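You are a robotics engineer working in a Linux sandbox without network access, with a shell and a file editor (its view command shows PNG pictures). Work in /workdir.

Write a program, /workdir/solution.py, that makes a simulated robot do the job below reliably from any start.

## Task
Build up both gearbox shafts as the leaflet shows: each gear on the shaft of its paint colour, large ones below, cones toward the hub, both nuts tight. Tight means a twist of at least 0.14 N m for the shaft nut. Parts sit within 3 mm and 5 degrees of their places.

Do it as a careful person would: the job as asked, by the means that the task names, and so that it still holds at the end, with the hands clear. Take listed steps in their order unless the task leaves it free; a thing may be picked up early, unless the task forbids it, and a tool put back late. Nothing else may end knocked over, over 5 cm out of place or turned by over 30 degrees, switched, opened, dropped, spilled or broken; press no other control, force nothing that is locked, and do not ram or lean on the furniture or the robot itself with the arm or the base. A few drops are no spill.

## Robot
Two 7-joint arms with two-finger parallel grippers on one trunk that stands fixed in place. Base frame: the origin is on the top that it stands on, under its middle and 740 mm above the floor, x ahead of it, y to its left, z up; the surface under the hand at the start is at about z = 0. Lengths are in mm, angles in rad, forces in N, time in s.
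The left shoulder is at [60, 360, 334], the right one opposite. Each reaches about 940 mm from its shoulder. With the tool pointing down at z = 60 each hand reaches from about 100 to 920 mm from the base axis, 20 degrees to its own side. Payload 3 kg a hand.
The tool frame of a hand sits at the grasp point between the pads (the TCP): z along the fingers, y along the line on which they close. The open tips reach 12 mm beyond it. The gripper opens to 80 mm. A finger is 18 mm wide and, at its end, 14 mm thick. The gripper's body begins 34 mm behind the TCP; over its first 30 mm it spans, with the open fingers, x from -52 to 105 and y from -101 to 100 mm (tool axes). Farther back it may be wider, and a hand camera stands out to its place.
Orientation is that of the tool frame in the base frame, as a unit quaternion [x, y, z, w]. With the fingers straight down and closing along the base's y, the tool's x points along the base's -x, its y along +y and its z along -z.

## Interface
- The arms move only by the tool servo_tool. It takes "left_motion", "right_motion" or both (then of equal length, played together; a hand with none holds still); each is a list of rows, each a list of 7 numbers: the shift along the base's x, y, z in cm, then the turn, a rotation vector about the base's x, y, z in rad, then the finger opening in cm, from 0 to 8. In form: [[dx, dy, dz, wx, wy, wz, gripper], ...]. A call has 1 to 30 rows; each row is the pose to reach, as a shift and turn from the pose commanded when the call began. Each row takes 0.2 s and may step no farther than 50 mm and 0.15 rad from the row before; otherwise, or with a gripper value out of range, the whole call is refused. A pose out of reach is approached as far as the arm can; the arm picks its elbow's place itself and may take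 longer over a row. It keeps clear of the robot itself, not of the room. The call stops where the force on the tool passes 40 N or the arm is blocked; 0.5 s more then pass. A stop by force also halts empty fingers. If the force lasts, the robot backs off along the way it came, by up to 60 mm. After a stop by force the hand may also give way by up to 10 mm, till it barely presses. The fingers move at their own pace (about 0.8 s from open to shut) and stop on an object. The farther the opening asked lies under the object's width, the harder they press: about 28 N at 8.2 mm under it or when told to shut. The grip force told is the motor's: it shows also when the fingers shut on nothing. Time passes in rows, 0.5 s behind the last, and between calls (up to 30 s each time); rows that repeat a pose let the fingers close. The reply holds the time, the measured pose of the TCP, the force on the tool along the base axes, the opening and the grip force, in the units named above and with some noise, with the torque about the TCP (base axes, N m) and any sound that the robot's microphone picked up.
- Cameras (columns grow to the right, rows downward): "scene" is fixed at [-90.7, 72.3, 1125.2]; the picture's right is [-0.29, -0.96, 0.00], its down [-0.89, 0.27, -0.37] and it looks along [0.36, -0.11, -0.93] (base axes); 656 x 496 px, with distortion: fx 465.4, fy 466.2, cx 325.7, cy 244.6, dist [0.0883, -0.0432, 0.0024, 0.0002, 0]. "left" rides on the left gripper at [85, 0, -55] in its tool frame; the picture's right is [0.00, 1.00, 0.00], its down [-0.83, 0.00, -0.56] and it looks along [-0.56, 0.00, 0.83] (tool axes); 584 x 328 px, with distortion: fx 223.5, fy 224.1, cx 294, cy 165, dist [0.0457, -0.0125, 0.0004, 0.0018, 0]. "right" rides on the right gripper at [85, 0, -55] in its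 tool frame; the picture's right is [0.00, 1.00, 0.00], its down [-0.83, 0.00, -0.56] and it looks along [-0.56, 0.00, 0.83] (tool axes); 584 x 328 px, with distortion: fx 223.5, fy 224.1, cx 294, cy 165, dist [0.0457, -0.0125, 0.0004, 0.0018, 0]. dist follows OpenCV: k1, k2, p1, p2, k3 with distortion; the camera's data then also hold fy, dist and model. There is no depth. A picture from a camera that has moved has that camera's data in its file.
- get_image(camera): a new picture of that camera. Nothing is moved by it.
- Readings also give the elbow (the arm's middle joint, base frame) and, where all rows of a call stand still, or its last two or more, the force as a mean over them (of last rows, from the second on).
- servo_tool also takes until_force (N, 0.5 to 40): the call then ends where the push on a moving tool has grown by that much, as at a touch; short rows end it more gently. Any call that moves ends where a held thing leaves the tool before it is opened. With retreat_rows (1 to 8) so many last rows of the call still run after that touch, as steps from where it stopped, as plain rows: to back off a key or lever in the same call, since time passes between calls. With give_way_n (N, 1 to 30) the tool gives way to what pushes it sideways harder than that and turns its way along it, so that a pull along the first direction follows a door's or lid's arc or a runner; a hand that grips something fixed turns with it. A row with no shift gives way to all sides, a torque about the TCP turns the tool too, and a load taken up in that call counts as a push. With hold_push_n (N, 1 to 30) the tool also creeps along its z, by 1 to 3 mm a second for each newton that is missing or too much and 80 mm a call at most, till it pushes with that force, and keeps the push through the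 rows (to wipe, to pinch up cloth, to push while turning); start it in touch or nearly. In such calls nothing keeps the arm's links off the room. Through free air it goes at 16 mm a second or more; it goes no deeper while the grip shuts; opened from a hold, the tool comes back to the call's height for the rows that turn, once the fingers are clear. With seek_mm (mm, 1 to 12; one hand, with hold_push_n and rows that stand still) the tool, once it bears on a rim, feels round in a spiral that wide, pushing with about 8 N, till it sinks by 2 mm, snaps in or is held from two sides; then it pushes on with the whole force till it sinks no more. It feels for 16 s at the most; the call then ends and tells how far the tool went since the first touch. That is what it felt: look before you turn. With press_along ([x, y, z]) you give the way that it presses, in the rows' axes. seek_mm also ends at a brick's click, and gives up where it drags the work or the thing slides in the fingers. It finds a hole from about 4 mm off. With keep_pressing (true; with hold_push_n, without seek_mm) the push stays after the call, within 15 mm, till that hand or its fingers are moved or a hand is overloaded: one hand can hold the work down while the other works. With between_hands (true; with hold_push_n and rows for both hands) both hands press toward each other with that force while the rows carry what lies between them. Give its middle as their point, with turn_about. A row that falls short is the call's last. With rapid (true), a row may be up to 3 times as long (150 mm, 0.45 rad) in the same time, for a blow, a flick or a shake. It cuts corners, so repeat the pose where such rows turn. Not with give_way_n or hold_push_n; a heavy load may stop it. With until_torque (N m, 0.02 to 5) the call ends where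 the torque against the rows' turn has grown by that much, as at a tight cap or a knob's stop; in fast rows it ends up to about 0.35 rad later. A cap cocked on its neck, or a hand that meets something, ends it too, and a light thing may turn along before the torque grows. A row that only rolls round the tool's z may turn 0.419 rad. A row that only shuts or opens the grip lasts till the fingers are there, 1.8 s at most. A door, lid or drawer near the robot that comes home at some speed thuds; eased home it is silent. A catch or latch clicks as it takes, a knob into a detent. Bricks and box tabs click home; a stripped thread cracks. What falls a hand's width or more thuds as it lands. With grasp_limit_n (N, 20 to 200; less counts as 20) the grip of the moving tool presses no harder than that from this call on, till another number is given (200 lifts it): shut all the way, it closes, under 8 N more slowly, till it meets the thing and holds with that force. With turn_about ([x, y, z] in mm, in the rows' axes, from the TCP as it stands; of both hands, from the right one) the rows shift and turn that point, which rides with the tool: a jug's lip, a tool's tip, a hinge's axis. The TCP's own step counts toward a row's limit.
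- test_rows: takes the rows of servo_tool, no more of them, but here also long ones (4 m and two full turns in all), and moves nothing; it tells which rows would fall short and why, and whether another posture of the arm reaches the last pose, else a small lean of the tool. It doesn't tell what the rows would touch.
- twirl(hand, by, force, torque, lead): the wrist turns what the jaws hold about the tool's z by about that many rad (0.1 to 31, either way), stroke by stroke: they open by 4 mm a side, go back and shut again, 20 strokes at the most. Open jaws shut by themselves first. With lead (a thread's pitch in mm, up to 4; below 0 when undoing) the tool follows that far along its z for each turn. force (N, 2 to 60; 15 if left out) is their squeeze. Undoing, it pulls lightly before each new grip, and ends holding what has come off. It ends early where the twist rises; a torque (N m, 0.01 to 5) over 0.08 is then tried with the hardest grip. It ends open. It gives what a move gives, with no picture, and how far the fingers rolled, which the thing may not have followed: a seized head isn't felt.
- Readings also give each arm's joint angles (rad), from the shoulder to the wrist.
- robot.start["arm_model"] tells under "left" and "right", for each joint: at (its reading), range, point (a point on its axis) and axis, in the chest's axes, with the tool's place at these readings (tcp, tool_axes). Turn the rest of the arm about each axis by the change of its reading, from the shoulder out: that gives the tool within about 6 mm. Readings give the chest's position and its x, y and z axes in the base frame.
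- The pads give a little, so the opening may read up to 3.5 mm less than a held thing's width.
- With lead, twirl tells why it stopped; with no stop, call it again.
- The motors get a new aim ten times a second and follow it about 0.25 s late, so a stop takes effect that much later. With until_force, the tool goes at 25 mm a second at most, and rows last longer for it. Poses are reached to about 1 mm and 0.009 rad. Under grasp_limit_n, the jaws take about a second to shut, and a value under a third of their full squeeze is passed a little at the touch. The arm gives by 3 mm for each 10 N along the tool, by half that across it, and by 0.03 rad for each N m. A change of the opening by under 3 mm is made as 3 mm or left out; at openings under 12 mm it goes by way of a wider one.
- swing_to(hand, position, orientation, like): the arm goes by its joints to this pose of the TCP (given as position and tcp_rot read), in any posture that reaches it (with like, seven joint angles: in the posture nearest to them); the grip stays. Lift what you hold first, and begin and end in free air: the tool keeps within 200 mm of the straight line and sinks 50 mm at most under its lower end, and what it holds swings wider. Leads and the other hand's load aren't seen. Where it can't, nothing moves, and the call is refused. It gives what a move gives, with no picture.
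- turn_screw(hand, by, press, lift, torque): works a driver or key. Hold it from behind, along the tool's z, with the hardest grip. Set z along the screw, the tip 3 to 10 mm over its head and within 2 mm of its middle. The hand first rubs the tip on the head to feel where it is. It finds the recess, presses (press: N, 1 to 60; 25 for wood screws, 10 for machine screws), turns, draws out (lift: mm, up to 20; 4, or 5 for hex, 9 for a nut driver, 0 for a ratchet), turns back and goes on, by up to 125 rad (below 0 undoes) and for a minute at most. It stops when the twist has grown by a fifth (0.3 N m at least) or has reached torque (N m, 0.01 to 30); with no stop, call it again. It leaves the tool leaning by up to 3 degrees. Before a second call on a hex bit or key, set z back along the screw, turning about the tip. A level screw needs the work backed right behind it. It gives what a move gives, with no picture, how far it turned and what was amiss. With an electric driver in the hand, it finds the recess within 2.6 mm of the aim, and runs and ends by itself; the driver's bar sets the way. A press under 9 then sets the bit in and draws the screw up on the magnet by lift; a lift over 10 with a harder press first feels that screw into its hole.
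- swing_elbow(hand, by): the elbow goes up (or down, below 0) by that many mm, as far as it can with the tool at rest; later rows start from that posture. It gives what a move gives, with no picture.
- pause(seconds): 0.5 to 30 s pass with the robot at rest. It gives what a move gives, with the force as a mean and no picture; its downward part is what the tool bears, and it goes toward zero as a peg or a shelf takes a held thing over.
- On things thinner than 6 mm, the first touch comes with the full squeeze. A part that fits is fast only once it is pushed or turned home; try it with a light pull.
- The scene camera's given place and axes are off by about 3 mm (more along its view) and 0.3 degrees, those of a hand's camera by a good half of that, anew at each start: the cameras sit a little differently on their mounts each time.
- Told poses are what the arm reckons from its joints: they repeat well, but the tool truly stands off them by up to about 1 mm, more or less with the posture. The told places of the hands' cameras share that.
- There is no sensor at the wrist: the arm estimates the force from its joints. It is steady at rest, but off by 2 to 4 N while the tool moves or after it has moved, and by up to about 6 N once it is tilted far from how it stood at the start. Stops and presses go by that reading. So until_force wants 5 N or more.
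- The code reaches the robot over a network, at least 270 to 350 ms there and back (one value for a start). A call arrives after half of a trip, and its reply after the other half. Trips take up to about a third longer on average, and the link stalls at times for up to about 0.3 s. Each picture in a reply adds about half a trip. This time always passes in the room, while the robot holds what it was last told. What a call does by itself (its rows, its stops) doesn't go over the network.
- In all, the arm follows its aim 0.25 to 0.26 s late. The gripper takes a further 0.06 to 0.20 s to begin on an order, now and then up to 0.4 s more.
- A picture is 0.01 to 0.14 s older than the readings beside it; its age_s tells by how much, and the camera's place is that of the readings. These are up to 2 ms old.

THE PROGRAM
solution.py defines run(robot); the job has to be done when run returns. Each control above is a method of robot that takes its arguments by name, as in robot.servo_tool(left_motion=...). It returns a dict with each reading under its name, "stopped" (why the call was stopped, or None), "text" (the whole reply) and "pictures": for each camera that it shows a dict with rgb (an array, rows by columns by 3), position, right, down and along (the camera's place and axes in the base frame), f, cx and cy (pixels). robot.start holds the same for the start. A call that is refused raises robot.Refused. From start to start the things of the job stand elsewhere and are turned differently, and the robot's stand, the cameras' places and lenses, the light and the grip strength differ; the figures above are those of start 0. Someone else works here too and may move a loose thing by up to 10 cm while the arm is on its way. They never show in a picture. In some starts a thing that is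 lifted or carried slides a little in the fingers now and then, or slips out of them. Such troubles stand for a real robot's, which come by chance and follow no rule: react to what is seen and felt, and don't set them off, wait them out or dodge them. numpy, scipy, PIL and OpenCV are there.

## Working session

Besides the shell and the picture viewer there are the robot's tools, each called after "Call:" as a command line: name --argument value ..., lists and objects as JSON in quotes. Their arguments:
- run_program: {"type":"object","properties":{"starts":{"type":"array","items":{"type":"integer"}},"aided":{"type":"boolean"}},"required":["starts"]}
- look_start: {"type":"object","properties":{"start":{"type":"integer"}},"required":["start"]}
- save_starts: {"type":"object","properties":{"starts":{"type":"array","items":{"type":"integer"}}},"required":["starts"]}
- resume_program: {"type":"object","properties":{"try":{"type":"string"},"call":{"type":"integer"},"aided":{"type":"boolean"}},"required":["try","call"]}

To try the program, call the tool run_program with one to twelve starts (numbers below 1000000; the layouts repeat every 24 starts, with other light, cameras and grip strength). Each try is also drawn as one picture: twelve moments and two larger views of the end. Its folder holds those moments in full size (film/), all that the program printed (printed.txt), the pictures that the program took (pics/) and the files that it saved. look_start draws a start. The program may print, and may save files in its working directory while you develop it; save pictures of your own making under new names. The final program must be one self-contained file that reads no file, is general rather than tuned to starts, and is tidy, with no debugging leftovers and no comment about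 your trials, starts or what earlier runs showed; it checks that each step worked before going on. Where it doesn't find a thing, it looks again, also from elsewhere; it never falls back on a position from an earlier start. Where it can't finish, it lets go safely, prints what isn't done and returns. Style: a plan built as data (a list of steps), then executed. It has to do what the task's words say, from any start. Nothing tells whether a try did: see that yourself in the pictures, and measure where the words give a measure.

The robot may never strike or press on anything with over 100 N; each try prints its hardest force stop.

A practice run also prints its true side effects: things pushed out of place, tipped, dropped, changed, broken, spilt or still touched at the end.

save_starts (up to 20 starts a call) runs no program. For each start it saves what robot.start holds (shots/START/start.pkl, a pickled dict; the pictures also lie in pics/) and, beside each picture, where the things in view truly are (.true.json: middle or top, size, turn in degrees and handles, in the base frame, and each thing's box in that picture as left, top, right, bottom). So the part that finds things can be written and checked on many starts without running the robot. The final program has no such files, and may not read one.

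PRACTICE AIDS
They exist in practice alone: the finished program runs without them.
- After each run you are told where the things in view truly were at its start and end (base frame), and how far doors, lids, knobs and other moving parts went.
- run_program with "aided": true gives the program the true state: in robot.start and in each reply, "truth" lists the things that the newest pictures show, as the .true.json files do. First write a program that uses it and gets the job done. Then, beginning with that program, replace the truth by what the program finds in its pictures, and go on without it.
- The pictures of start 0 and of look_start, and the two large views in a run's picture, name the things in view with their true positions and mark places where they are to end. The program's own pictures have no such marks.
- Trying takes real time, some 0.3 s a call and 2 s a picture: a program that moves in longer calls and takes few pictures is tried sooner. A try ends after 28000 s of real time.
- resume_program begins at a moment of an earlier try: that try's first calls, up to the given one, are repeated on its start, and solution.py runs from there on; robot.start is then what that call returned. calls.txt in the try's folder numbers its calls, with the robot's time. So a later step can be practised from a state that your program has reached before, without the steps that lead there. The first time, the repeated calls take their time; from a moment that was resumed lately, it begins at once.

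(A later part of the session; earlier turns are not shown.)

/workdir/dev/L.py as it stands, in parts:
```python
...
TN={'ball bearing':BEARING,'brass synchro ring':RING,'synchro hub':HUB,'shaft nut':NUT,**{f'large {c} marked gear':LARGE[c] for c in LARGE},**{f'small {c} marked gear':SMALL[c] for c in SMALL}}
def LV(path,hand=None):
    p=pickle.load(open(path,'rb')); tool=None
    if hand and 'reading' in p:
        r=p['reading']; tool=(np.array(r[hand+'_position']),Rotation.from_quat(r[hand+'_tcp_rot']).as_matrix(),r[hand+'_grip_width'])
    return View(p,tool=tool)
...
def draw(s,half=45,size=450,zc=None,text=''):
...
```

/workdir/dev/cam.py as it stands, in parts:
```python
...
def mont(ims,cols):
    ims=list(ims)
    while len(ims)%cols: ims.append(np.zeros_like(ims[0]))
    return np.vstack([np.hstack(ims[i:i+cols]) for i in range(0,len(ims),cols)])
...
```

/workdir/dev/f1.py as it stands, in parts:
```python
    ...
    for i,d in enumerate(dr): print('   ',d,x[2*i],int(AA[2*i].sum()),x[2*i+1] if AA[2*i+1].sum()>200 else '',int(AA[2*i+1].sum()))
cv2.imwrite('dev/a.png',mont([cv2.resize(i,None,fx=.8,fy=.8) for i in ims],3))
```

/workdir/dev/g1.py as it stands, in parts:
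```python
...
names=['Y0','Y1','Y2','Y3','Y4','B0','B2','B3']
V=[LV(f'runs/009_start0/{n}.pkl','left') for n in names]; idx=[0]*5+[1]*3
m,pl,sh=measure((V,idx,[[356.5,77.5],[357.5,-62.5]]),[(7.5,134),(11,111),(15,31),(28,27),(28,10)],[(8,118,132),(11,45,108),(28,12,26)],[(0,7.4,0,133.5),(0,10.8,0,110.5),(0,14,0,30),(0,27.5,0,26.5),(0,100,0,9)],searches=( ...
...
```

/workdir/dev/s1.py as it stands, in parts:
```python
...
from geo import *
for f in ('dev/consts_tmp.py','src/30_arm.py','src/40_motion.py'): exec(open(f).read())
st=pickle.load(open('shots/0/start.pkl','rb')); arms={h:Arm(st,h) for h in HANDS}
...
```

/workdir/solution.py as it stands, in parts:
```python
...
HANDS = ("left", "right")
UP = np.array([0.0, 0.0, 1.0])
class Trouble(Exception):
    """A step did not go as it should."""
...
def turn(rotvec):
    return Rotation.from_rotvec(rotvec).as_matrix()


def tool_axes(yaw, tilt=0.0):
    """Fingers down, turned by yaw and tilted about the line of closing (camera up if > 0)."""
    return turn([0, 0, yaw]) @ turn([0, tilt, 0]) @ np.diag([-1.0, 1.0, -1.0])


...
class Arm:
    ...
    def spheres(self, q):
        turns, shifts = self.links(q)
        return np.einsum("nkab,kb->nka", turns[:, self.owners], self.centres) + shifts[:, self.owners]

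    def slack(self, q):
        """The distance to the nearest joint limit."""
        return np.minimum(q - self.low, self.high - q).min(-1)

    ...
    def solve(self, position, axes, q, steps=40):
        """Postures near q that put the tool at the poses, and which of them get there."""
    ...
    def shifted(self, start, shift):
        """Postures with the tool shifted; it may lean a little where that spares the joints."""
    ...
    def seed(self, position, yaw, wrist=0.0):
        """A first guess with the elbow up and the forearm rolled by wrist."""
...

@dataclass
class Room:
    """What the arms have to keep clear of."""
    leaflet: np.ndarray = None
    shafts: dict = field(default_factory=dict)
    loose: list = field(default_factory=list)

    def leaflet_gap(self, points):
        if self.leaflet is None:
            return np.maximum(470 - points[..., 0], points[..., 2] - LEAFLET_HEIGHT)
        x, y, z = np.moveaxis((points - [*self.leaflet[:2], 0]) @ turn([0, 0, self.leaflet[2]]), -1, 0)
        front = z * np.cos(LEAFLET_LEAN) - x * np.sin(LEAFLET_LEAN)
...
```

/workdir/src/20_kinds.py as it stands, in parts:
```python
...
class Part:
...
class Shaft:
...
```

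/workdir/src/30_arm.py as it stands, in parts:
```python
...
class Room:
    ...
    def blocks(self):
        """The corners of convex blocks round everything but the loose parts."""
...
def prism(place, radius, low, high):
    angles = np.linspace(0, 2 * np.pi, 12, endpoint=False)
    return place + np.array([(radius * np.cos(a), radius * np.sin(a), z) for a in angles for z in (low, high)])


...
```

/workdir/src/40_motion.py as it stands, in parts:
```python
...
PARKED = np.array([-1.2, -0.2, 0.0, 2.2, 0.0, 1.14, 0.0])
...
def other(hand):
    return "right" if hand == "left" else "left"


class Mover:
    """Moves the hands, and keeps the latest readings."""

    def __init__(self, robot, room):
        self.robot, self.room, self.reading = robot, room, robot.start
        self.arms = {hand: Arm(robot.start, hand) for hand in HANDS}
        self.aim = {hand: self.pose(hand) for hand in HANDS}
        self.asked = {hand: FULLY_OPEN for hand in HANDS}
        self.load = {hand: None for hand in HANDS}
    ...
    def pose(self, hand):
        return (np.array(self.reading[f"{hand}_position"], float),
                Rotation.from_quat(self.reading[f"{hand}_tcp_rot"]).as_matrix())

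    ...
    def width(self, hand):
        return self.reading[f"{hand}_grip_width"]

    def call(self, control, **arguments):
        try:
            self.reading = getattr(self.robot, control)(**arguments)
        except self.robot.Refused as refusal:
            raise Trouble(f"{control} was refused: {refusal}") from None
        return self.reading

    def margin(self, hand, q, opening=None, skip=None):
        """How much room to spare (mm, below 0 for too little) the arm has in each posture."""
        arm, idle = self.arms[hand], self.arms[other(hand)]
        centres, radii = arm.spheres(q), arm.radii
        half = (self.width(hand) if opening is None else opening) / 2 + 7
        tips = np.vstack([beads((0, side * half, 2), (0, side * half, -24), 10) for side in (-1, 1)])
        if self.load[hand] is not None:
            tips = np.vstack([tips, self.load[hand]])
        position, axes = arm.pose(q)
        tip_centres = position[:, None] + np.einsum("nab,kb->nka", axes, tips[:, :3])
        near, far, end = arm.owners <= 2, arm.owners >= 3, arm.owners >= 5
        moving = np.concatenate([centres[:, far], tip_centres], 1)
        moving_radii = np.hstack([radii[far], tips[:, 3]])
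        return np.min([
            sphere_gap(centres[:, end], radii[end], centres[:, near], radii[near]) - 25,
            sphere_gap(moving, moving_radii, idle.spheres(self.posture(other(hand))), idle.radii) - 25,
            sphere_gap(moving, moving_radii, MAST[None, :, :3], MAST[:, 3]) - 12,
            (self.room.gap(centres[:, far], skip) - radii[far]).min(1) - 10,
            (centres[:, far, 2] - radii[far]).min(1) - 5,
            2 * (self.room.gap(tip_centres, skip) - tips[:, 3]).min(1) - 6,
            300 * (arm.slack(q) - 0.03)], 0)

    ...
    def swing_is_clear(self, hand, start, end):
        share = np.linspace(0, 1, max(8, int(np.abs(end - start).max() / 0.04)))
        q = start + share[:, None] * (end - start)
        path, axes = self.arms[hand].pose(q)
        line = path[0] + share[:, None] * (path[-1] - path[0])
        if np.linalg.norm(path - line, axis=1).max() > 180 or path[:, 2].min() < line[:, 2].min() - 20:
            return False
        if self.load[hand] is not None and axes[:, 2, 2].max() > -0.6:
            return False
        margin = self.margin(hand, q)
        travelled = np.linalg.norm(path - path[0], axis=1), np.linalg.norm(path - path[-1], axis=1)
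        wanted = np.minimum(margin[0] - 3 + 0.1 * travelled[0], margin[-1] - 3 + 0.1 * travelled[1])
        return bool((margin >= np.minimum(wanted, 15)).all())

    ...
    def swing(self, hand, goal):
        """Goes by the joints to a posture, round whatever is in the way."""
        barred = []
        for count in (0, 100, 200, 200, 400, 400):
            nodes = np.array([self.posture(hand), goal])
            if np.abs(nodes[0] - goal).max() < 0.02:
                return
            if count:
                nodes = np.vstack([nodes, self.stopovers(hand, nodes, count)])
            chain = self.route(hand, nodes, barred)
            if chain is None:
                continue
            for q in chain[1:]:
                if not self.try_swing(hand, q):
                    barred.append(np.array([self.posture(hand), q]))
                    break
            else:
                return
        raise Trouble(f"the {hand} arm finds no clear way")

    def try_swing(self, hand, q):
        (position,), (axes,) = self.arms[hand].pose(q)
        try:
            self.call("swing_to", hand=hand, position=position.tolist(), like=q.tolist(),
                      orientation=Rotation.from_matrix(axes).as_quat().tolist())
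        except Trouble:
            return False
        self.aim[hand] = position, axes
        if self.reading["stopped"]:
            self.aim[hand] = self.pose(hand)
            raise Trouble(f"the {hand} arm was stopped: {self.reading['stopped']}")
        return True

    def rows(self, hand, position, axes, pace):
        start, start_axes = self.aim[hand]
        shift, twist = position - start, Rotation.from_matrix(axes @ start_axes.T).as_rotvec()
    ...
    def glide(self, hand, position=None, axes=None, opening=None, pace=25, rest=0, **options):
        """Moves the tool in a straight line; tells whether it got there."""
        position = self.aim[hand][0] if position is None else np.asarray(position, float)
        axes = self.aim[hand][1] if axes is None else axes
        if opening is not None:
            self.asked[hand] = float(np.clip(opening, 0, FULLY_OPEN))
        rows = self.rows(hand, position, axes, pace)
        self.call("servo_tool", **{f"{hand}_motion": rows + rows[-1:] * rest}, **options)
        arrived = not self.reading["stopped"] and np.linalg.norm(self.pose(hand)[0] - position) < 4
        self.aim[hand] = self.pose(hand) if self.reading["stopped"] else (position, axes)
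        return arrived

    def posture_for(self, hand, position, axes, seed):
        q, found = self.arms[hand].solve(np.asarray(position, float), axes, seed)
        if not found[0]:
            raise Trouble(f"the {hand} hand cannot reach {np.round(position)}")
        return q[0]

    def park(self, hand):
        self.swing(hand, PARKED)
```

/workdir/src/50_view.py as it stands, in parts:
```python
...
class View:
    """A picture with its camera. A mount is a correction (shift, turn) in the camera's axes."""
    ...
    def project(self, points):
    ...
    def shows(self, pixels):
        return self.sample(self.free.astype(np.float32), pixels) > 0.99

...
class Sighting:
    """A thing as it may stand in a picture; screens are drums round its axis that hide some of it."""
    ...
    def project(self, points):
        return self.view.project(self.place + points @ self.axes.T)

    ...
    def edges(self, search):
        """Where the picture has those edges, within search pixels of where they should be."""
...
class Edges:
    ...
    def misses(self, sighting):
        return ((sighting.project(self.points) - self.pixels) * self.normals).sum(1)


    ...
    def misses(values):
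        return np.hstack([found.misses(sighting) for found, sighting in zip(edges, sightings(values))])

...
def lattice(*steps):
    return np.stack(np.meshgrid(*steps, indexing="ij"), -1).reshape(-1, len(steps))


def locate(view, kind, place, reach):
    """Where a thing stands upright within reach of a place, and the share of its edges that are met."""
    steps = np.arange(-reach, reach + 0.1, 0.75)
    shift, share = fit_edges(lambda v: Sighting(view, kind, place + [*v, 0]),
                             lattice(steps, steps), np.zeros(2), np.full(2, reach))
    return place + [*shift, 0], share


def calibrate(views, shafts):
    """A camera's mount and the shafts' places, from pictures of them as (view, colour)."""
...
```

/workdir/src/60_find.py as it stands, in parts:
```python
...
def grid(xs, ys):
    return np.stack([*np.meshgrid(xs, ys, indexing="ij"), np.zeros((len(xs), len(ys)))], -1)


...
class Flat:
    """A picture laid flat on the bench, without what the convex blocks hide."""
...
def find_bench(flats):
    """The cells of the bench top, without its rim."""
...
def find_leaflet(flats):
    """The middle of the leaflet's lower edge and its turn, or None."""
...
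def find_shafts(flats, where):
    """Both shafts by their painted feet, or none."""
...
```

```bash
cd /workdir; cat > dev/c1.py <<'E'
from L import *
sh={'yellow':Shaft('yellow',np.array([358.,82,0])),'blue':Shaft('blue',np.array([356.,-62,0]))}
V=[(LV(f'runs/009_start0/{n}.pkl','left'),'yellow' if n[0]=='Y' else 'blue') for n in 'Y0 Y1 Y2 Y3 Y4 B0 B2 B3'.split()]
t=time.time(); m,pl,share=calibrate(V,sh); print(m[:3],m[3:]*1000,pl,share,time.time()-t)
ims=[draw(Sighting(v,SHAFTS[c],pl[c]),55,450,85) for v,c in V]
for v,c in V:
    s=Sighting(v,SHAFTS[c],pl[c]); e=s.edges(1.5); mi=e.misses(s); r=np.hypot(*e.points[:,:2].T).round(1); z=e.points[:,2]
    out=np.sign(((s.project(e.points*[1.01,1.01,1])-s.project(e.points))*e.normals).sum(1))
    print(c,[f'{(mi*out)[k&(e.weights>0)].mean():+.2f}/{(mi*out)[k&(e.weights>0)].std():.2f}/{(k&(e.weights>0)).sum()}of{k.sum()}' for k in (r==6.9,r==8,r==11,z==32.4,z==14)])
cv2.imwrite('dev/a.png',mont(ims,4))
E
python dev/c1.py 2>&1 | grep -v Warn
```

```text
[1.5  1.37 0.45] [-3.55  1.11 -1.73] {'yellow': array([360.4 ,  80.07,   0.11]), 'blue': array([360.24, -60.16,   0.11])} 0.8445859872611465 0.6223516464233398
yellow ['+0.27/0.52/48of48', '+0.24/0.51/11of12', '-0.19/0.40/57of60', '-0.17/0.24/39of40', '+0.03/0.29/22of22']
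yellow ['+0.20/0.48/43of48', '+0.29/0.60/12of12', '-0.24/0.50/58of60', '-0.19/0.25/38of40', '-0.17/0.16/22of22']
yellow ['+0.11/0.42/48of48', '-0.32/0.54/10of12', '+0.19/0.40/57of60', '-0.05/0.35/37of40', '+0.04/0.31/22of22']
yellow ['+0.17/0.43/44of48', '-0.05/0.38/12of12', '+0.08/0.60/58of60', '-0.14/0.32/38of40', '+0.06/0.23/22of22']
yellow ['-0.65/0.65/42of48', '+0.48/0.75/9of12', '+0.10/0.47/60of60', '-0.31/0.19/40of40', '+0.00/0.36/20of20']
blue ['+0.08/0.56/46of48', '+0.59/0.57/10of12', '-0.28/0.52/58of60', '-0.11/0.25/39of41', '+0.22/0.25/21of22']
blue ['-0.15/0.35/48of48', '+0.34/0.67/11of12', '+0.04/0.51/59of60', '+0.05/0.44/40of41', '+0.35/0.26/25of25']
blue ['+0.34/0.68/35of43', '+0.75/0.27/8of12', '+0.05/0.37/58of60', '-0.14/0.57/41of41', '+0.51/0.41/25of25']
```

View /workdir/dev/a.png

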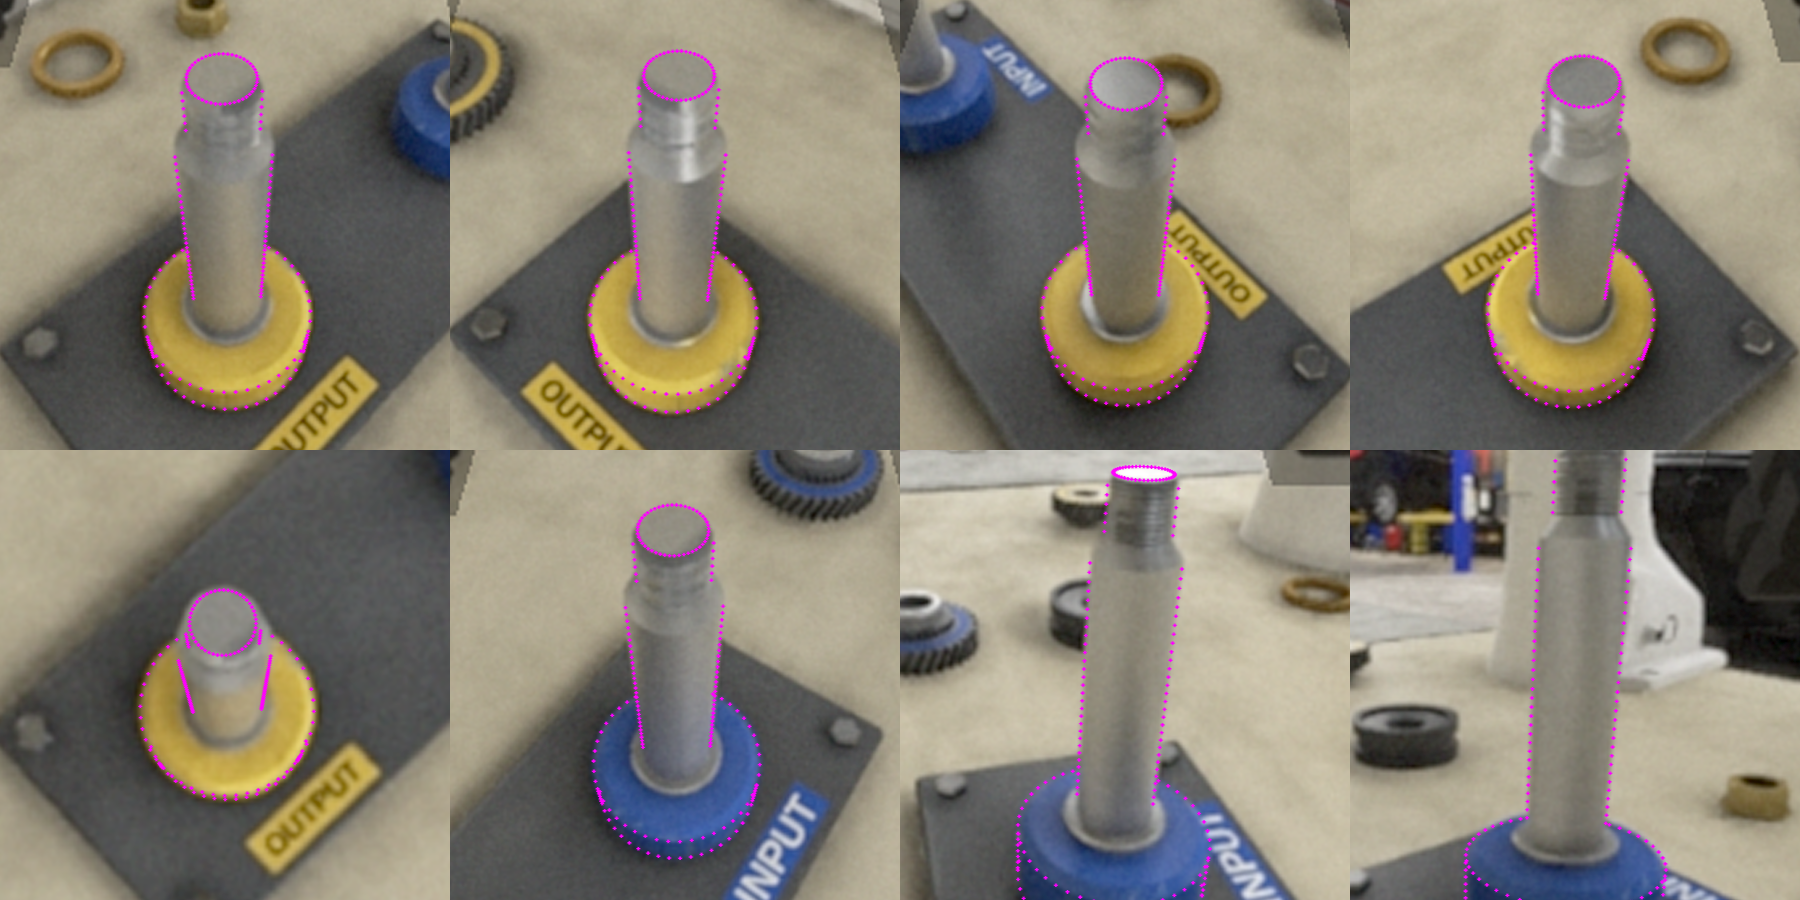

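```bash
cd /workdir; ls -la runs/025_start50/pics | head -12; cat runs/025_start50/pics/$(ls runs/025_start50/pics | grep json | head -1) | head -c 700; echo; df -h . | tail -1; du -sh runs; cat dev/e13.py; cat runs/023_start0/printed.txt | cut -c1-260 | head -20; python - <<'E'
import pickle
p=pickle.load(open('runs/025_start50/survey_left_35.pkl','rb')); print(p.keys()); print(p['reading'].keys())
E
```

```text
total 2740
drwxr-xr-x 2 agent agent   4096 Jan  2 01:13 .
drwxr-xr-x 4 agent agent   4096 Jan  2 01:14 ..
-rw-r--r-- 1 agent agent    272 Jan  1  1970 000_left.json
-rw-r--r-- 1 agent agent 286333 Jan  1  1970 000_left.png
-rw-r--r-- 1 agent agent    269 Jan  1  1970 000_right.json
-rw-r--r-- 1 agent agent 291103 Jan  1  1970 000_right.png
-rw-r--r-- 1 agent agent    274 Jan  1  1970 000_scene.json
-rw-r--r-- 1 agent agent 417859 Jan  1  1970 000_scene.png
-rw-r--r-- 1 agent agent    276 Jan  1  1970 002_right.json
-rw-r--r-- 1 agent agent 286939 Jan  1  1970 002_right.png
-rw-r--r-- 1 agent agent    271 Jan  1  1970 005_left.json
{"position": [578.9, 195.7, 453.7], "right": [-0.0005, 1.0, -0.0004], "down": [0.8276, 0.0006, 0.5613], "along": [0.5613, -0.0001, -0.8276], "f": 223.5, "cx": 294.0, "cy": 165.0, "fy": 224.1, "dist": [0.0457, -0.0125, 0.0004, 0.0018, 0], "model": "radial", "age_s": 0.026}
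/dev/vda        252G  1.9G   80G   3% /
340M	runs
def nut(m,h,name):
    p=pic(m,h,name)
    for t in p['truth']:
        if 'nut' in t['name'] and t['centre'][2]>100: print('    ',t)
def run(robot):
    m,R,Y,B=setup(robot); h='left'; m.asked[h]=0
    m.glide(h,Y+[0,-0.2,157],rest=1); st(m,h,'above'); nut(m,h,'n0')
    m.glide(h,Y+[0,-0.2,142],pace=1.5,until_force=5); st(m,h,'touch'); nut(m,h,'n1')
    for k in range(6):
        r=m.call('twirl',hand=h,by=12.0,force=15,torque=0.25,lead=1.5); st(m,h,'twirl'); print(r['text'].split('chest axes')[1][60:],[ (k,v) for k,v in r.items() if not k.startswith(('left','right','chest','text','truth','pictures'))],m.posture(h)[6]); nut(m,h,f'n{k+2}')
        if r['stopped']: break
above      t=285.6 [360.2  80.1 157.1] [-1.6 -1.7 -0.5] 23.2 28.0 None None
     {'name': 'shaft nut', 'centre': [360.0, 80.0, 144.0], 'size': [31.0, 31.0, 13.0], 'yaw': -13.0, 'tilt': 0, 'foot_top_z': [137.0, 150.0]}
touch      t=288.0 [360.2  80.1 152.4] [-0.3 -1.2  0.4] 23.2 28.1 stopped in row 5 (left hand): the force on the tool changed by as much as was asked; the commanded pose now lies on the row's line, as far along as the tool got None
     {'name': 'shaft nut', 'centre': [360.0, 80.0, 139.0], 'size': [31.0, 31.0, 13.0], 'yaw': -13.0, 'tilt': 0, 'foot_top_z': [132.0, 145.0]}
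twirl      t=329.5 [359.8  80.1 149.2] [-1.2 -1.6 -1. ] 37.4 0.0 None None
so far: 1, the hardest at 42 N
fingers rolled: 12.008
strokes: 5 [('stopped', None), ('t', 329.5), ('stops so far', '1, the hardest at 42 N'), ('fingers rolled', 12.008), ('strokes', 5)] -2.588
     {'name': 'shaft nut', 'centre': [360.0, 80.0, 136.0], 'size': [31.0, 31.0, 13.0], 'yaw': 19.0, 'tilt': 0, 'foot_top_z': [129.0, 142.0]}
twirl      t=379.8 [360.1  79.8 145.7] [-1.7  0.8 -0.7] 36.4 0.1 None None
so far: 1, the hardest at 42 N
fingers rolled: 12.008
strokes: 5 [('stopped', None), ('t', 379.8), ('stops so far', '1, the hardest at 42 N'), ('fingers rolled', 12.008), ('strokes', 5)] -2.019
     {'name': 'shaft nut', 'centre': [360.0, 80.0, 133.0], 'size': [31.0, 31.0, 13.0], 'yaw': 51.0, 'tilt': 0, 'foot_top_z': [127.0, 140.0]}
twirl      t=430.1 [360.   79.8 143. ] [-1.8 -0.4 -2.4] 37.4 0.0 None None
so far: 1, the hardest at 42 N
fingers rolled: 12.008
strokes: 5 [('stopped', None), ('t', 430.1), ('stops so far', '1, the hardest at 42 N'), ('fingers rolled', 12.008), ('strokes', 5)] -1.45
     {'name': 'shaft nut', 'centre': [360.0, 80.0, 130.0], 'size': [31.0, 31.0, 13.0], 'yaw': 83.0, 'tilt': 0, 'foot_top_z': [124.0, 137.0]}
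twirl      t=445.4 [360.2  79.5 142.6] [-2.9 -0.2 -1.4] 36.4 0.1 the twist at the wrist rose to the torque asked for None
dict_keys(['position', 'right', 'down', 'along', 'f', 'cx', 'cy', 'fy', 'dist', 'model', 'age_s', 'rgb', 'truth', 'reading'])
dict_keys(['stopped', 'text', 't', 'left_position', 'left_tcp_rot', 'left_ft_force', 'left_wrist_torque', 'left_grip_width', 'left_finger_force', 'left_joint angles', 'left_elbow', 'right_position', 'right_tcp_rot', 'right_ft_force', 'right_wrist_torque', 'right_grip_width', 'right_finger_force', 'right_joint angles', 'right_elbow', 'chest position', 'chest axes'])
```

```bash
cd /workdir; cat runs/024_start0/printed.txt | cut -c1-200; cat runs/017_start0/printed.txt | cut -c1-170 | tail -32; cat runs/016_start0/printed.txt | cut -c1-170 | tail -14
```

```text
open [0.19, -0.18, -0.01] 36.4 -1.126   [-13.0]
shut [0.18, -0.14, 0.09] 23.6 -1.122   [-13.0]
turn 0.04 [0.2, -0.01, 0.4] 23.8 -1.148   [-13.0]
turn 0.08 [0.18, -0.01, 0.24] 24.4 -1.185   [-13.0]
turn 0.12 [0.22, -0.03, 0.16] 24.8 -1.236   [-13.0]
turn 0.16 [0.06, 0.06, 0.32] 25.2 -1.269   [-13.0]
turn 0.20 [0.11, -0.01, 0.33] 25.6 -1.306   [-13.0]
turn 0.24 [0.01, -0.16, 0.34] 25.8 -1.344   [-13.0]
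turn 0.28 [0.17, -0.02, 0.25] 26.2 -1.391   [-13.0]
turn 0.32 [0.03, -0.22, 0.36] 26.4 -1.424   [-13.0]
turn 0.36 [0.26, 0.06, 0.28] 26.6 -1.461   [-13.0]
turn 0.40 [0.23, 0.05, 0.14] 26.8 -1.503   [-13.0]
turn 0.44 [0.19, 0.11, 0.15] 26.8 -1.539   [-13.0]
open [0.03, 0.11, -0.03] 36.8 -1.553   [-13.0]
[60. 60.] [0.32 0.4  0.07 2.48 1.28 1.08 0.3 ] 48.0
[60. 30.] [0.38 0.52 0.04 2.24 0.8  1.28 0.33] 48.0
[60. 90.] [0.37 0.31 0.07 2.67 1.92 0.96 0.17] 48.0
[60. 30.] [ 0.6   0.53 -0.18  2.23  0.89  1.36  0.28] 48.0
[60. 60.] [0.38 0.4  0.01 2.48 1.29 1.1  0.29] 48.0
[60. 75.] [0.28 0.35 0.12 2.59 1.58 0.99 0.24] 48.0
[60. 90.] [0.31 0.31 0.14 2.67 1.92 0.95 0.16] 48.0
[60. 75.] [0.34 0.35 0.06 2.59 1.58 1.01 0.24] 48.0
    ball bearing [360.0, 81.0, 85.0] 0 [78.0, 92.0]
z100       t=70.0 [363.1  85.4 114. ] [-0.8 -0.6 -0.3] 29.6 0.2 None None
  edge [360.15  80.29 100.21]
z90        t=71.7 [364.1  85.5 105.4] [-2.4 -0.8  6.5] 29.6 0.1 None None
  edge [361.17  80.37  91.61]
    ball bearing [360.0, 81.0, 85.0] 0 [78.0, 92.0]
z80        t=73.8 [364.2  85.1  98.3] [-3.  -1.8 12.1] 29.6 0.1 None None
  edge [361.24  79.91  84.54]
z70        t=75.5 [364.6  85.   88.1] [-3.5 -0.4 12.4] 29.6 0.0 None None
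  edge [361.66  79.83  74.33]
z60        t=77.1 [364.1  84.   78.1] [-3.5  0.1 15.9] 29.6 0.0 None None
  edge [361.16  78.83  64.33]
    ball bearing [360.0, 80.0, 58.0] 3 [49.0, 66.0]
z52        t=79.3 [364.6  84.6  70.1] [-2.7 -0.3 15.8] 29.6 0.0 None None
  edge [361.63  79.41  56.34]
z46        t=80.9 [365.3  85.2  67.6] [-0.8  0.8 26.3] 29.6 0.1 None None
  edge [362.28  79.98  53.87]
    ball bearing [360.0, 80.0, 47.0] 0 [40.0, 54.0]
z42        t=82.8 [366.4  84.5  67.8] [-2.   0.6  2.4] 29.6 0.1 stopped in row 3 (left hand): the force on the tool passed its limit at 42 N (the readings are from after 
  edge [363.34  79.21  54.1 ]
    ball bearing [360.0, 80.0, 47.0] 0 [40.0, 54.0]
shut       t=66.2 [380.8 263.9  26.6] [-4.7  0.7  1.1] 45.8 27.3 None None
lift       t=68.0 [380.7 264.4  86.3] [-0.6 -0.4 -7.2] 45.8 28.2 None None
over       t=73.3 [359.9  80.6 176.4] [-0.5 -0.4 -6.5] 45.8 27.6 None None
    large yellow marked gear [360.0, 81.0, 164.0] 0 [150.0, 178.0]
    ball bearing [360.0, 81.0, 85.0] 0 [78.0, 92.0]
b125       t=76.0 [359.9  80.7 151.7] [-2.5 -2.  -5.8] 45.8 27.6 None None
b115       t=77.7 [359.9  80.5 141.4] [ 0.2 -1.9 -5.9] 45.8 28.2 None None
b108       t=79.3 [359.8  80.3 134.4] [-0.7 -1.2 -5.4] 45.8 28.0 None None
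b100       t=81.0 [359.8  80.6 126.4] [-0.2  0.2 -5.9] 45.8 27.5 None None
    large yellow marked gear [360.0, 80.0, 114.0] 1 [99.0, 128.0]
    ball bearing [360.0, 81.0, 85.0] 0 [78.0, 92.0]
open       t=83.1 [359.8  80.6 126.4] [-0.7 -0.8 -0.8] 62.8 0.1 None None
    large yellow marked gear [360.0, 80.0, 103.0] 0 [89.0, 117.0]
    ball bearing [360.0, 81.0, 82.0] 0 [75.0, 89.0]
```

```bash
cd /workdir; python - <<'E'
s=open('src/40_motion.py').read()
s=s.replace('''    def margin(self, hand, q, opening=None, skip=None):
        """How much room to spare (mm, below 0 for too little) the arm has in each posture."""
        arm, idle = self.arms[hand], self.arms[other(hand)]
''','''    def margin(self, hand, q, opening=None, skip=None, idle_posture=None):
        """How much room to spare (mm, below 0 for too little) the arm has in each posture."""
        arm, idle = self.arms[hand], self.arms[other(hand)]
        idle_posture = self.posture(other(hand)) if idle_posture is None else idle_posture
''').replace("idle.spheres(self.posture(other(hand)))","idle.spheres(idle_posture)")
s=s.replace('''class Mover:''','''@dataclass
class Way:
    """A pose of a tool, and the posture from which it goes there in a straight line."""
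    hand: str
    position: np.ndarray
    axes: np.ndarray
    start: np.ndarray
    merit: float


class Mover:''')
s=s.replace('''    def park(self, hand):
        self.swing(hand, PARKED)
''','''    def ways(self, hand, poses, opening, skip):
        """The clear ways to some poses, each given as (position, axes, way back, demerit)."""
        arm = self.arms[hand]
        cramped = np.linalg.norm(poses[0][0][:2] - arm.foot[:2]) < 340 or poses[0][1][2, 2] > -0.8
        wrists = (0, -1.4, 1.4, -2.5, 2.5) if cramped else (0,)
        positions, axes, backs, demerits = (np.array(column) for column in zip(*poses * len(wrists)))
        seeds = [arm.seed(position, np.arctan2(-tool[0, 1], tool[1, 1]), wrist)
                 for wrist in wrists for position, tool, *_ in poses]
        q, found = arm.solve(positions, axes, seeds)
        if not found.any():
            return []
        q, positions, axes, backs, demerits = (column[found] for column in (q, positions, axes, backs, demerits))
        starts = arm.shifted(q, backs)
        margin = np.minimum(*(self.margin(hand, each, opening, skip, PARKED) for each in (q, starts)))
        merits = (np.minimum(margin, 30) + 40 * np.minimum(np.minimum(arm.slack(q), arm.slack(starts)), 0.3)
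                  - np.abs(q - [0, 0, 0, 0, 0, 0, -0.8]) @ [0, 0, 5, 0, 3, 0, 1] - demerits)
        return [Way(hand, positions[i], axes[i], starts[i], merits[i]) for i in np.flatnonzero(margin > 0)]

    def begin(self, ways, opening=None):
        """Goes to the start of the best of some ways that can be reached, and returns that way."""
        for way in sorted(ways, key=lambda way: -way.merit)[:5]:
            self.park(other(way.hand))
            if opening is not None and abs(self.width(way.hand) - opening) > 3:
                self.glide(way.hand, opening=opening)
            if self.swing(way.hand, way.start):
                return way
        raise Trouble("no hand finds a clear way there")

    def park(self, hand):
        if not self.swing(hand, PARKED):
            raise Trouble(f"the {hand} arm finds no clear way back")
''')
s=s.replace('''        """Goes by the joints to a posture, round whatever is in the way."""''','''        """Goes by the joints to a posture, round whatever is in the way; tells whether it got there."""''')
s=s.replace('''            if np.abs(nodes[0] - goal).max() < 0.02:
                return
''','''            if np.abs(nodes[0] - goal).max() < 0.02:
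                return True
''').replace('''            else:
                return
        raise Trouble(f"the {hand} arm finds no clear way")
''','''            else:
                return True
        return False
''')
s=s.replace('''        if np.linalg.norm(path - line, axis=1).max() > 180 or path[:, 2].min() < line[:, 2].min() - 20:
''','''        if np.linalg.norm(path - line, axis=1).max() > 180 or path[:, 2].min() < line[:, 2].min() - 8:
''')
s=s.replace('''        arrived = not self.reading["stopped"] and np.linalg.norm(self.pose(hand)[0] - position) < 4
''','''        arrived = not self.reading["stopped"] and np.linalg.norm(self.pose(hand)[0] - position) < 3
''')
open('src/40_motion.py','w').write(s)
E
cat > src/70_job.py <<'E'

# ---------------------------------------------------------------- the job

# Survey poses: bearing from the arm's foot (degrees, outward), distance and tilt (degrees).
SURVEY = [(45, 330, 35), (8, 490, 25), (-5, 300, 40), (-30, 490, 25), (-60, 330, 35)]
SECOND_LOOK = [(65, 360, 30), (28, 470, 20), (20, 290, 42), (-12, 440, 15), (-42, 400, 20), (-78, 340, 30)]
SURVEY_HEIGHT = 350.0
YAWS = np.radians(np.arange(0, 360, 15))
FINGER_TIP = np.array([0.0, 0.0, 12.0])
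LOWEST_OVER_SHAFT = SHAFT_TOP - 31      # any lower, and the palm meets the shaft
CLEAR_OF_SHAFT = SHAFT_TOP + 30


@dataclass
class Hold:
    """A part in a hand: its foot and its axes in the tool frame."""
    hand: str
    kind: Kind
    foot: np.ndarray
    axes: np.ndarray

    def tool_pose(self, foot, yaw):
        """The pose of the tool that stands the part upright with its foot at a place."""
        axes = turn([0, 0, yaw]) @ self.axes.T
        return foot - axes @ self.foot, axes

    def shape(self):
        """Spheres in the tool frame that fill the part."""
        thickness = min(self.kind.height, self.kind.radius) / 2
        centres = prism(np.zeros(3), self.kind.radius - thickness, thickness, self.kind.height - thickness)
        return np.column_stack([self.foot + centres @ self.axes.T, np.full(len(centres), 1.3 * thickness)])


class Job:
    def __init__(self, robot):
        self.room = Room()
        self.mover = Mover(robot, self.room)
        self.mounts = {hand: None for hand in HANDS}
        self.bench = None

    def look(self, hand):
        picture = self.mover.call("get_image", camera=hand)["pictures"][hand]
        return View(picture, self.mounts[hand], (*self.mover.pose(hand), self.mover.width(hand)))

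    def flats(self, views):
        return [Flat(view, self.room.blocks()) for view in views]

    def still_loose(self):
        fitted = [kind for shaft in self.room.shafts.values() for kind, _ in shaft.stack]
        return {kind: kind.count - fitted.count(kind) for kind in KINDS}

    # ---- finding out where things are

    def overlook(self, hand, bearing, distance, tilt):
        arm = self.mover.arms[hand]
        yaw = arm.side * np.radians(bearing)
        position = arm.foot + [distance * np.cos(yaw), distance * np.sin(yaw), SURVEY_HEIGHT]
        posture = self.mover.posture_for(hand, position, tool_axes(yaw, np.radians(tilt)), arm.seed(position, yaw))
        return [self.look(hand)] if self.mover.swing(hand, posture) else []

    def tour(self, poses):
        """Pictures of the whole bench from both hands."""
        hands = sorted(HANDS, key=lambda hand: -abs(self.mover.pose(hand)[0][1]))
        views = [view for hand in hands for view in self.overlook(hand, *poses[0])]
        for hand in hands:
            views += [view for pose in poses[1:] for view in self.overlook(hand, *pose)]
            self.mover.park(hand)
        return views

    def survey(self):
        """Finds the leaflet, the shafts and the loose parts."""
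        views = []
        for poses in (SURVEY, SECOND_LOOK):
            views += self.tour(poses)
            if not self.room.shafts:
                flats = self.flats(views)
                self.bench, self.room.leaflet = find_bench(flats), find_leaflet(flats)
                self.room.shafts = find_shafts(self.flats(views), self.bench)
            self.room.loose = find_parts(self.flats(views), self.bench, self.still_loose())
            if self.room.shafts and len(self.room.loose) == sum(self.still_loose().values()):
                return
        if not self.room.shafts:
            raise Trouble("the shafts are not to be seen")

    def measure_shafts(self, hand):
        """Looks at both shafts from all sides, which also tells how the camera sits on its mount."""
        arm, views = self.mover.arms[hand], []
        self.mover.park(other(hand))
        for shaft in sorted(self.room.shafts.values(), key=lambda shaft: -arm.side * shaft.place[1]):
            for twist, height in ((1.4, 165), (0.0, 165), (-1.4, 165), (-2.8, 165), (0.0, 230)):
                position, yaw = shaft.place + height * UP, arm.bearing(shaft.place) + arm.side * twist
                posture = self.mover.posture_for(hand, position, tool_axes(yaw), arm.seed(position, yaw))
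                if self.mover.margin(hand, posture[None])[0] > 0 and self.mover.swing(hand, posture):
                    views.append((self.look(hand), shaft.colour))
        mount, places, share = calibrate(views, self.room.shafts)
        if share < 0.55 or len(views) < 6:
            raise Trouble(f"the {hand} camera does not show the shafts clearly")
        self.mounts[hand] = mount
        for colour, shaft in self.room.shafts.items():
            shaft.measured[hand] = places[colour]
            shaft.place = places[colour] * [1, 1, 0]

    def notice(self, view, centre):
        """Brings the parts round a place up to date with a picture; returns those that it shows."""
        near = np.linalg.norm(grid(BENCH_X, BENCH_Y) - centre, axis=-1) < 170
        seen = find_parts(self.flats([view]), self.bench & near, self.still_loose())
        pairs = [(np.linalg.norm(new.place - part.place), new, part)
                 for new in seen for part in self.room.loose if new.kind is part.kind]
        shown = []
        for distance, new, part in sorted(pairs, key=lambda pair: pair[0]):
            if new in seen and part not in shown and distance < 130:
                place, share = locate(view, new.kind, new.place, 4.5)
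                seen.remove(new)
                if share > 0.4:
                    part.place = place
                    shown.append(part)
        return shown

    # ---- picking up

    def grips(self, part):
        poses = []
        for tilt in np.radians([0, -12, 15, -22]):
            tip = part.place + (part.kind.tip_height + 9 * abs(np.sin(tilt))) * UP
            for yaw in YAWS:
                axes = tool_axes(yaw, tilt)
                poses.append((tip - axes @ FINGER_TIP, axes, -50 * axes[:, 2], 30 * abs(tilt)))
        ways = [way for hand in HANDS for way in self.mover.ways(hand, poses, part.kind.grip_width + 16, part)]
        for way in ways:
            way.merit -= 0.01 * np.linalg.norm(part.place - self.mover.arms[way.hand].foot)
        return ways

    def search(self, hand, part):
        """Looks for a part that is not where it was: from higher up, then all over the bench."""
        arm = self.mover.arms[hand]
        bearing, distance = np.degrees(arm.side * arm.bearing(part.place)), np.linalg.norm(part.place - arm.foot)
        for view in self.overlook(hand, bearing, np.clip(distance + 60, 300, 500), 30):
            if part in self.notice(view, part.place):
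                return
        self.survey()

    def pick(self, kind, shaft):
        """Takes the part of a kind that lies nearest to the shaft."""
        mover, opening = self.mover, kind.grip_width + 16
        for _ in range(6):
            parts = [part for part in self.room.loose if part.kind is kind]
            if not parts:
                self.survey()
                if not any(part.kind is kind for part in self.room.loose):
                    raise Trouble(f"no {kind.name} is to be seen")
                continue
            part = min(parts, key=lambda part: np.linalg.norm(part.place - shaft.place))
            way, expected = mover.begin(self.grips(part), opening), part.place
            hand, above = way.hand, mover.aim[way.hand]
            if part not in self.notice(self.look(hand), part.place):
                self.search(hand, part)
                continue
            position = way.position + part.place - expected
            posture = mover.posture_for(hand, position, way.axes, mover.posture(hand))
            if np.linalg.norm(part.place - expected) > 8 or mover.margin(hand, posture[None], opening, part)[0] < -4:
                continue
            if mover.glide(hand, position, way.axes, until_force=15):
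                mover.glide(hand, opening=0)
                if abs(mover.width(hand) - kind.grip_width) < 4:
                    return self.lift(hand, part, above)
                mover.glide(hand, opening=opening)
            mover.glide(hand, *above)
        raise Trouble(f"the {kind.name} could not be gripped")

    def lift(self, hand, part, above):
        position, axes = self.mover.pose(hand)
        foot = (part.place - position) @ axes * [1, 0, 1]
        hold = Hold(hand, part.kind, foot, axes.T @ np.column_stack([np.cross(axes[:, 1], UP), axes[:, 1], UP]))
        self.room.loose.remove(part)
        self.mover.load[hand] = hold.shape()
        self.mover.glide(hand, *above)
        self.check_hold(hold)
        return hold

    def check_hold(self, hold):
        if self.mover.width(hold.hand) < hold.kind.grip_width - 8:
            raise Trouble(f"the {hold.kind.name} has slipped out of the fingers")

    # ---- fitting

    def gauge(self, hold):
        """Measures how the part sits in the fingers now."""
        view, (position, axes) = self.look(hold.hand), self.mover.pose(hold.hand)
        pivot = (hold.kind.tip_height + hold.kind.height) / 2 * UP

        def moved(values):
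            tipped = hold.axes @ turn([values[3], values[4], 0])
            return Hold(hold.hand, hold.kind, hold.foot + hold.axes @ (values[:3] + pivot) - tipped @ pivot, tipped)

        def sighting(values):
            now = moved(values)
            return Sighting(view, hold.kind, position + axes @ now.foot, axes @ now.axes)

        trials = lattice(np.arange(-3, 3.1), [0], np.arange(-12, 3.1, 0.75), [0], np.arange(-0.3, 0.31, 0.075))
        values, share = fit_edges(sighting, trials, np.zeros(5), np.array([1.0, 0.3, 2.0, 0.005, 0.03]))
        self.check_hold(hold)
        if share < 0.4:
            raise Trouble(f"the {hold.kind.name} is askew in the fingers")
        return moved(values)

    def thread(self, hold, shaft, seat):
        """Carries a part over the shaft and lowers it as far as the hand can go."""
        mover, hand = self.mover, hold.hand
        place, bearing = shaft.measured[hand], mover.arms[hand].bearing(shaft.place)
        over = place + (SHAFT_TOP + 20) * UP
        poses = [(*hold.tool_pose(over, bearing + twist), 0 * UP, 8 * abs(twist)) for twist in np.arange(-1.5, 1.6, 0.25)]
        way = mover.begin(mover.ways(hand, poses, None, shaft))
        yaw = np.arctan2(-way.axes[0, 1], way.axes[1, 1])
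        hold = self.gauge(hold)
        position, axes = hold.tool_pose(place + (SHAFT_TOP + 5) * UP, yaw)
        mover.glide(hand, position, axes)
        over_foot = position[2] - SHAFT_TOP - 5 - place[2]
        lowest = max(RELEASE.get(hold.kind, 0), seat + 2, LOWEST_OVER_SHAFT - over_foot)
        mover.glide(hand, hold.tool_pose(place + lowest * UP, yaw)[0], until_force=6 if hold.kind is NUT else 12)
        self.check_hold(hold)
        foot = mover.pose(hand)[0][2] - over_foot - place[2]
        if foot > SHAFT_TOP - 4:
            raise Trouble(f"the {hold.kind.name} does not go over the shaft")
        return hold

    def let_go(self, hold, shaft):
        mover, hand = self.mover, hold.hand
        mover.glide(hand, opening=hold.kind.grip_width + 16)
        mover.load[hand] = None
        mover.glide(hand, mover.aim[hand][0] * [1, 1, 0] + CLEAR_OF_SHAFT * UP)

    def height_on_shaft(self, hand, kind, shaft, seat):
        """The foot's height and the lean of a part on a shaft, and the share of its edges that are met."""
        view, place = self.look(hand), shaft.measured[hand]

        def sighting(values):
            screens = [(0, 11.5, -values[2], SHAFT_TOP - 17 - values[2]), (0, 8.5, 0, SHAFT_TOP - values[2])]
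            return Sighting(view, kind, place + values[:3], turn([*values[3:], 0]), screens)

        trials = lattice([0], [0], np.arange(seat - 4, SHAFT_TOP, 1.0), [0], [0])
        values, share = fit_edges(sighting, trials, np.array([0, 0, seat, 0, 0]), np.array([0.5, 0.5, 30, 0.03, 0.03]))
        return values[2], np.hypot(*values[3:]), share

    def press(self, shaft, seat, top):
        """Pushes what is on a shaft home, with the finger tips on both sides of the shaft."""
        mover, edge, opening = self.mover, np.array([-9.0, 0.0, 12.0]), 30
        ways = []
        for hand in HANDS:
            tools = [tool_axes(yaw, np.radians(60)) for yaw in YAWS]
            poses = [(shaft.measured[hand] + top * UP - axes @ edge, axes, (SHAFT_TOP + 25 - top) * UP,
                      0.02 * np.linalg.norm(shaft.place - mover.pose(hand)[0])) for axes in tools]
            ways += mover.ways(hand, poses, opening, shaft)
        way = mover.begin(ways, opening)
        hand, above = way.hand, way.position + (SHAFT_TOP + 25 - top) * UP
        mover.glide(hand, above, way.axes)
        mover.glide(hand, way.position + 5 * UP, pace=5)
        for depth in (3, 6, 8, 10):
            if mover.reading["stopped"] or mover.reading[f"{hand}_ft_force"][2] > 30:
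                break
            mover.glide(hand, way.position - depth * UP, pace=2, rest=2)
        mover.glide(hand, above)
        return hand

    def tighten(self, hold):
        mover, hand = self.mover, hold.hand
        for _ in range(5):
            mover.call("twirl", hand=hand, by=15, force=15, torque=0.25, lead=1.5)
            mover.aim[hand], mover.asked[hand] = mover.pose(hand), mover.width(hand)
            if mover.reading["stopped"]:
                break

    def fit(self, kind, colour, seat):
        shaft = self.room.shafts[colour]
        hold = self.thread(self.pick(kind, shaft), shaft, seat)
        hand = hold.hand
        if kind is NUT:
            self.tighten(hold)
        self.let_go(hold, shaft)
        if kind is BEARING:
            shaft.stack.append((kind, SHAFT_TOP - 20))
            hand = self.press(shaft, seat, seat + kind.height)
            shaft.stack.pop()
        height, lean, share = self.height_on_shaft(hand, kind, shaft, seat)
        shaft.stack.append((kind, seat))


RELEASE = {BEARING: 122.0, RING: 0.0}
E
cat > src/80_plan.py <<'E'

# ---------------------------------------------------------------- the plan

COLOURS = ("yellow", "blue")
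PLAN = [("survey the bench", Job.survey, ())]
PLAN += [(f"measure the shafts with the {hand} hand", Job.measure_shafts, (hand,)) for hand in HANDS]
for seat, kinds in ((40, [BEARING] * 2), (54, LARGE.values()), (73, [RING] * 2), (77, [HUB] * 2),
                    (95, [RING] * 2), (95, SMALL.values()), (123, [NUT] * 2)):
    PLAN += [(f"fit a {kind.name} on the {colour} shaft", Job.fit, (kind, colour, seat)) for kind, colour in zip(kinds, COLOURS)]


def run(robot):
    job = Job(robot)
    for name, action, arguments in PLAN:
        print(name)
        action(job, *arguments)
    for hand in HANDS:
        job.mover.park(hand)
E
cat > dev/wrap.py <<'E'

# ======== dev instrumentation
import pickle,time,traceback
np.set_printoptions(precision=2,suppress=True,linewidth=170)
_log=open('log.txt','w'); _D={'n':0,'truth':None,'job':None}
def _p(*a): __builtins__['print'](*a,file=_log,flush=True) if isinstance(__builtins__,dict) else __builtins__.print(*a,file=_log,flush=True)
_call=Mover.call
def _c(self,control,**k):
    h=k.get('hand') or k.get('camera') or ('left' if 'left_motion' in k else 'right')
    try: r=_call(self,control,**k)
    except Trouble as e: _p('      !!',control,h,str(e)[:200]); _D['n']+=0; raise
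    _D['n']+=1
    if control=='get_image':
        p=dict(r['pictures'][h]); p['truth']=r.get('truth'); p['reading']={a:b for a,b in r.items() if a not in('pictures','truth')}; p['hand']=h
        p['mount']=_D['job'].mounts.get(h); p['png']=cv2.imencode('.png',p.pop('rgb'))[1]; pickle.dump(p,open(f"p{_D['n']:03d}.pkl",'wb')); _D['truth']=r.get('truth')
    if h in HANDS:
        _p(f"    {_D['n']:3d} {r['t']:6.1f} {control[:6]} {h[0]}",self.pose(h)[0].round(1),np.array(r[h+'_ft_force']),r[h+'_grip_width'],*([r[h+'_wrist_torque'],r.get('fingers rolled')] if control in('twirl','pause') or 'until_torque' in k else []),(r['stopped'] or '')[:110],r.get('sound') or '')
    return r
Mover.call=_c
def _near(place,d=40):
    T=[t for t in (_D['truth'] or []) if np.linalg.norm(np.array(t['centre'][:2])-place[:2])<d]
    return [(t['name'][-9:],t['centre'],t['tilt'],t['foot_top_z']) for t in sorted(T,key=lambda t:-t['centre'][2])[:2]]
_fe=fit_edges
def fit_edges(s,trials,guess,spread):
    v,share=_fe(s,trials,guess,spread); k=s(v)
    if len(v)>2: _p('   fit',k.kind.name,v,round(share,2),k.place,_near(k.place))
    elif 'shaft' not in k.kind.name or 'nut' in k.kind.name: _p('   loc',k.kind.name,round(share,2),k.place,_near(k.place,10))
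    return v,share
_cal=calibrate
def calibrate(v,s):
    m,pl,share=_cal(v,s); _p('   cal',len(v),m[:3],m[3:]*1000,*pl.values(),round(share,2)); return m,pl,share
_fp=find_parts
def find_parts(flats,*a,**k):
    r=_fp(flats,*a,**k); _p('   found',len(r),[(p.kind.name[-9:],int(p.place[0]),int(p.place[1]),round(p.fit,2)) for p in r]); return r
_bg=Mover.begin
def _b(self,ways,opening=None):
    w=_bg(self,ways,opening); _p('   way',len(ways),w.hand,round(w.merit),'yaw',round(np.degrees(np.arctan2(-w.axes[0,1],w.axes[1,1]))),'tilt',round(np.degrees(np.arccos(-w.axes[2,2]))),w.start,self.posture(w.hand)-w.start if abs(self.posture(w.hand)-w.start).max()>0.1 else ''); return w
Mover.begin=_b
_ji=Job.__init__
def _j(self,robot): _ji(self,robot); _D['job']=self
Job.__init__=_j
_ti=Trouble.__init__
def _t(self,*a): _ti(self,*a); _p('   TROUBLE',*a)
Trouble.__init__=_t
def _step(name,action):
    def f(job,*a):
        _p('##',name,'call',_D['n'],round(time.process_time())); pickle.dump({'room':[(s.colour,s.place,[(k.name,z) for k,z in s.stack],s.measured) for s in job.room.shafts.values()],'leaflet':job.room.leaflet,'loose':[(p.kind.name,p.place) for p in job.room.loose],'mounts':job.mounts,'bench':None if job.bench is None else np.packbits(job.bench)},open(f"s{_D['n']:03d}.pkl",'wb'))
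        return action(job,*a)
    return f
PLAN=[(n,_step(n,a),x) for n,a,x in PLAN]
_run=run
def run(robot):
    try: _run(robot)
    except Exception: _p(traceback.format_exc()); print(traceback.format_exc()[-300:])
E
cat > dev/mk.sh <<'E'
cd /workdir; cat src/*.py dev/wrap.py "$@" > solution.py; python -m py_compile solution.py
E
sed -i 's/^        print(name)$//' src/80_plan.py; sh dev/mk.sh; python - <<'E'
import sys; sys.path.insert(0,'dev')
from L import *
st=pickle.load(open('shots/0/start.pkl','rb'))
job=Job(NS(start=st)); job.room.shafts={'yellow':Shaft('yellow',np.array([360.,80,0])),'blue':Shaft('blue',np.array([360.,-60,0]))}
for t in json.load(open('dev/layouts.json'))['0']:
    if t['name'] in TN: job.room.loose.append(Part(TN[t['name']],np.array([*t['centre'][:2],0.])))
for p in job.room.loose[:6]:
    t=time.time(); W=job.grips(p); w=max(W,key=lambda w:w.merit); print(p.kind.name,p.place,len(W),w.hand,w.merit,w.start,time.time()-t)
E
```

```text
bearing [132.  10.   0.] 41 left 21.397858752287974 [ 0.94  0.14  0.48  2.81  1.03  0.15 -2.22] 0.16228866577148438
large yellow gear [381. 264.   0.] 81 right 33.08486045596903 [ 1.1   0.79 -0.    1.56 -0.    0.78  1.1 ] 0.39238953590393066
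synchro ring [268. 225.   0.] 284 right 29.548951336250973 [ 1.23  0.62 -0.    1.94 -0.    0.58  0.44] 0.34243011474609375Traceback (most recent call last):
  File "<stdin>", line 8, in <module>
ValueError: max() iterable argument is empty
```

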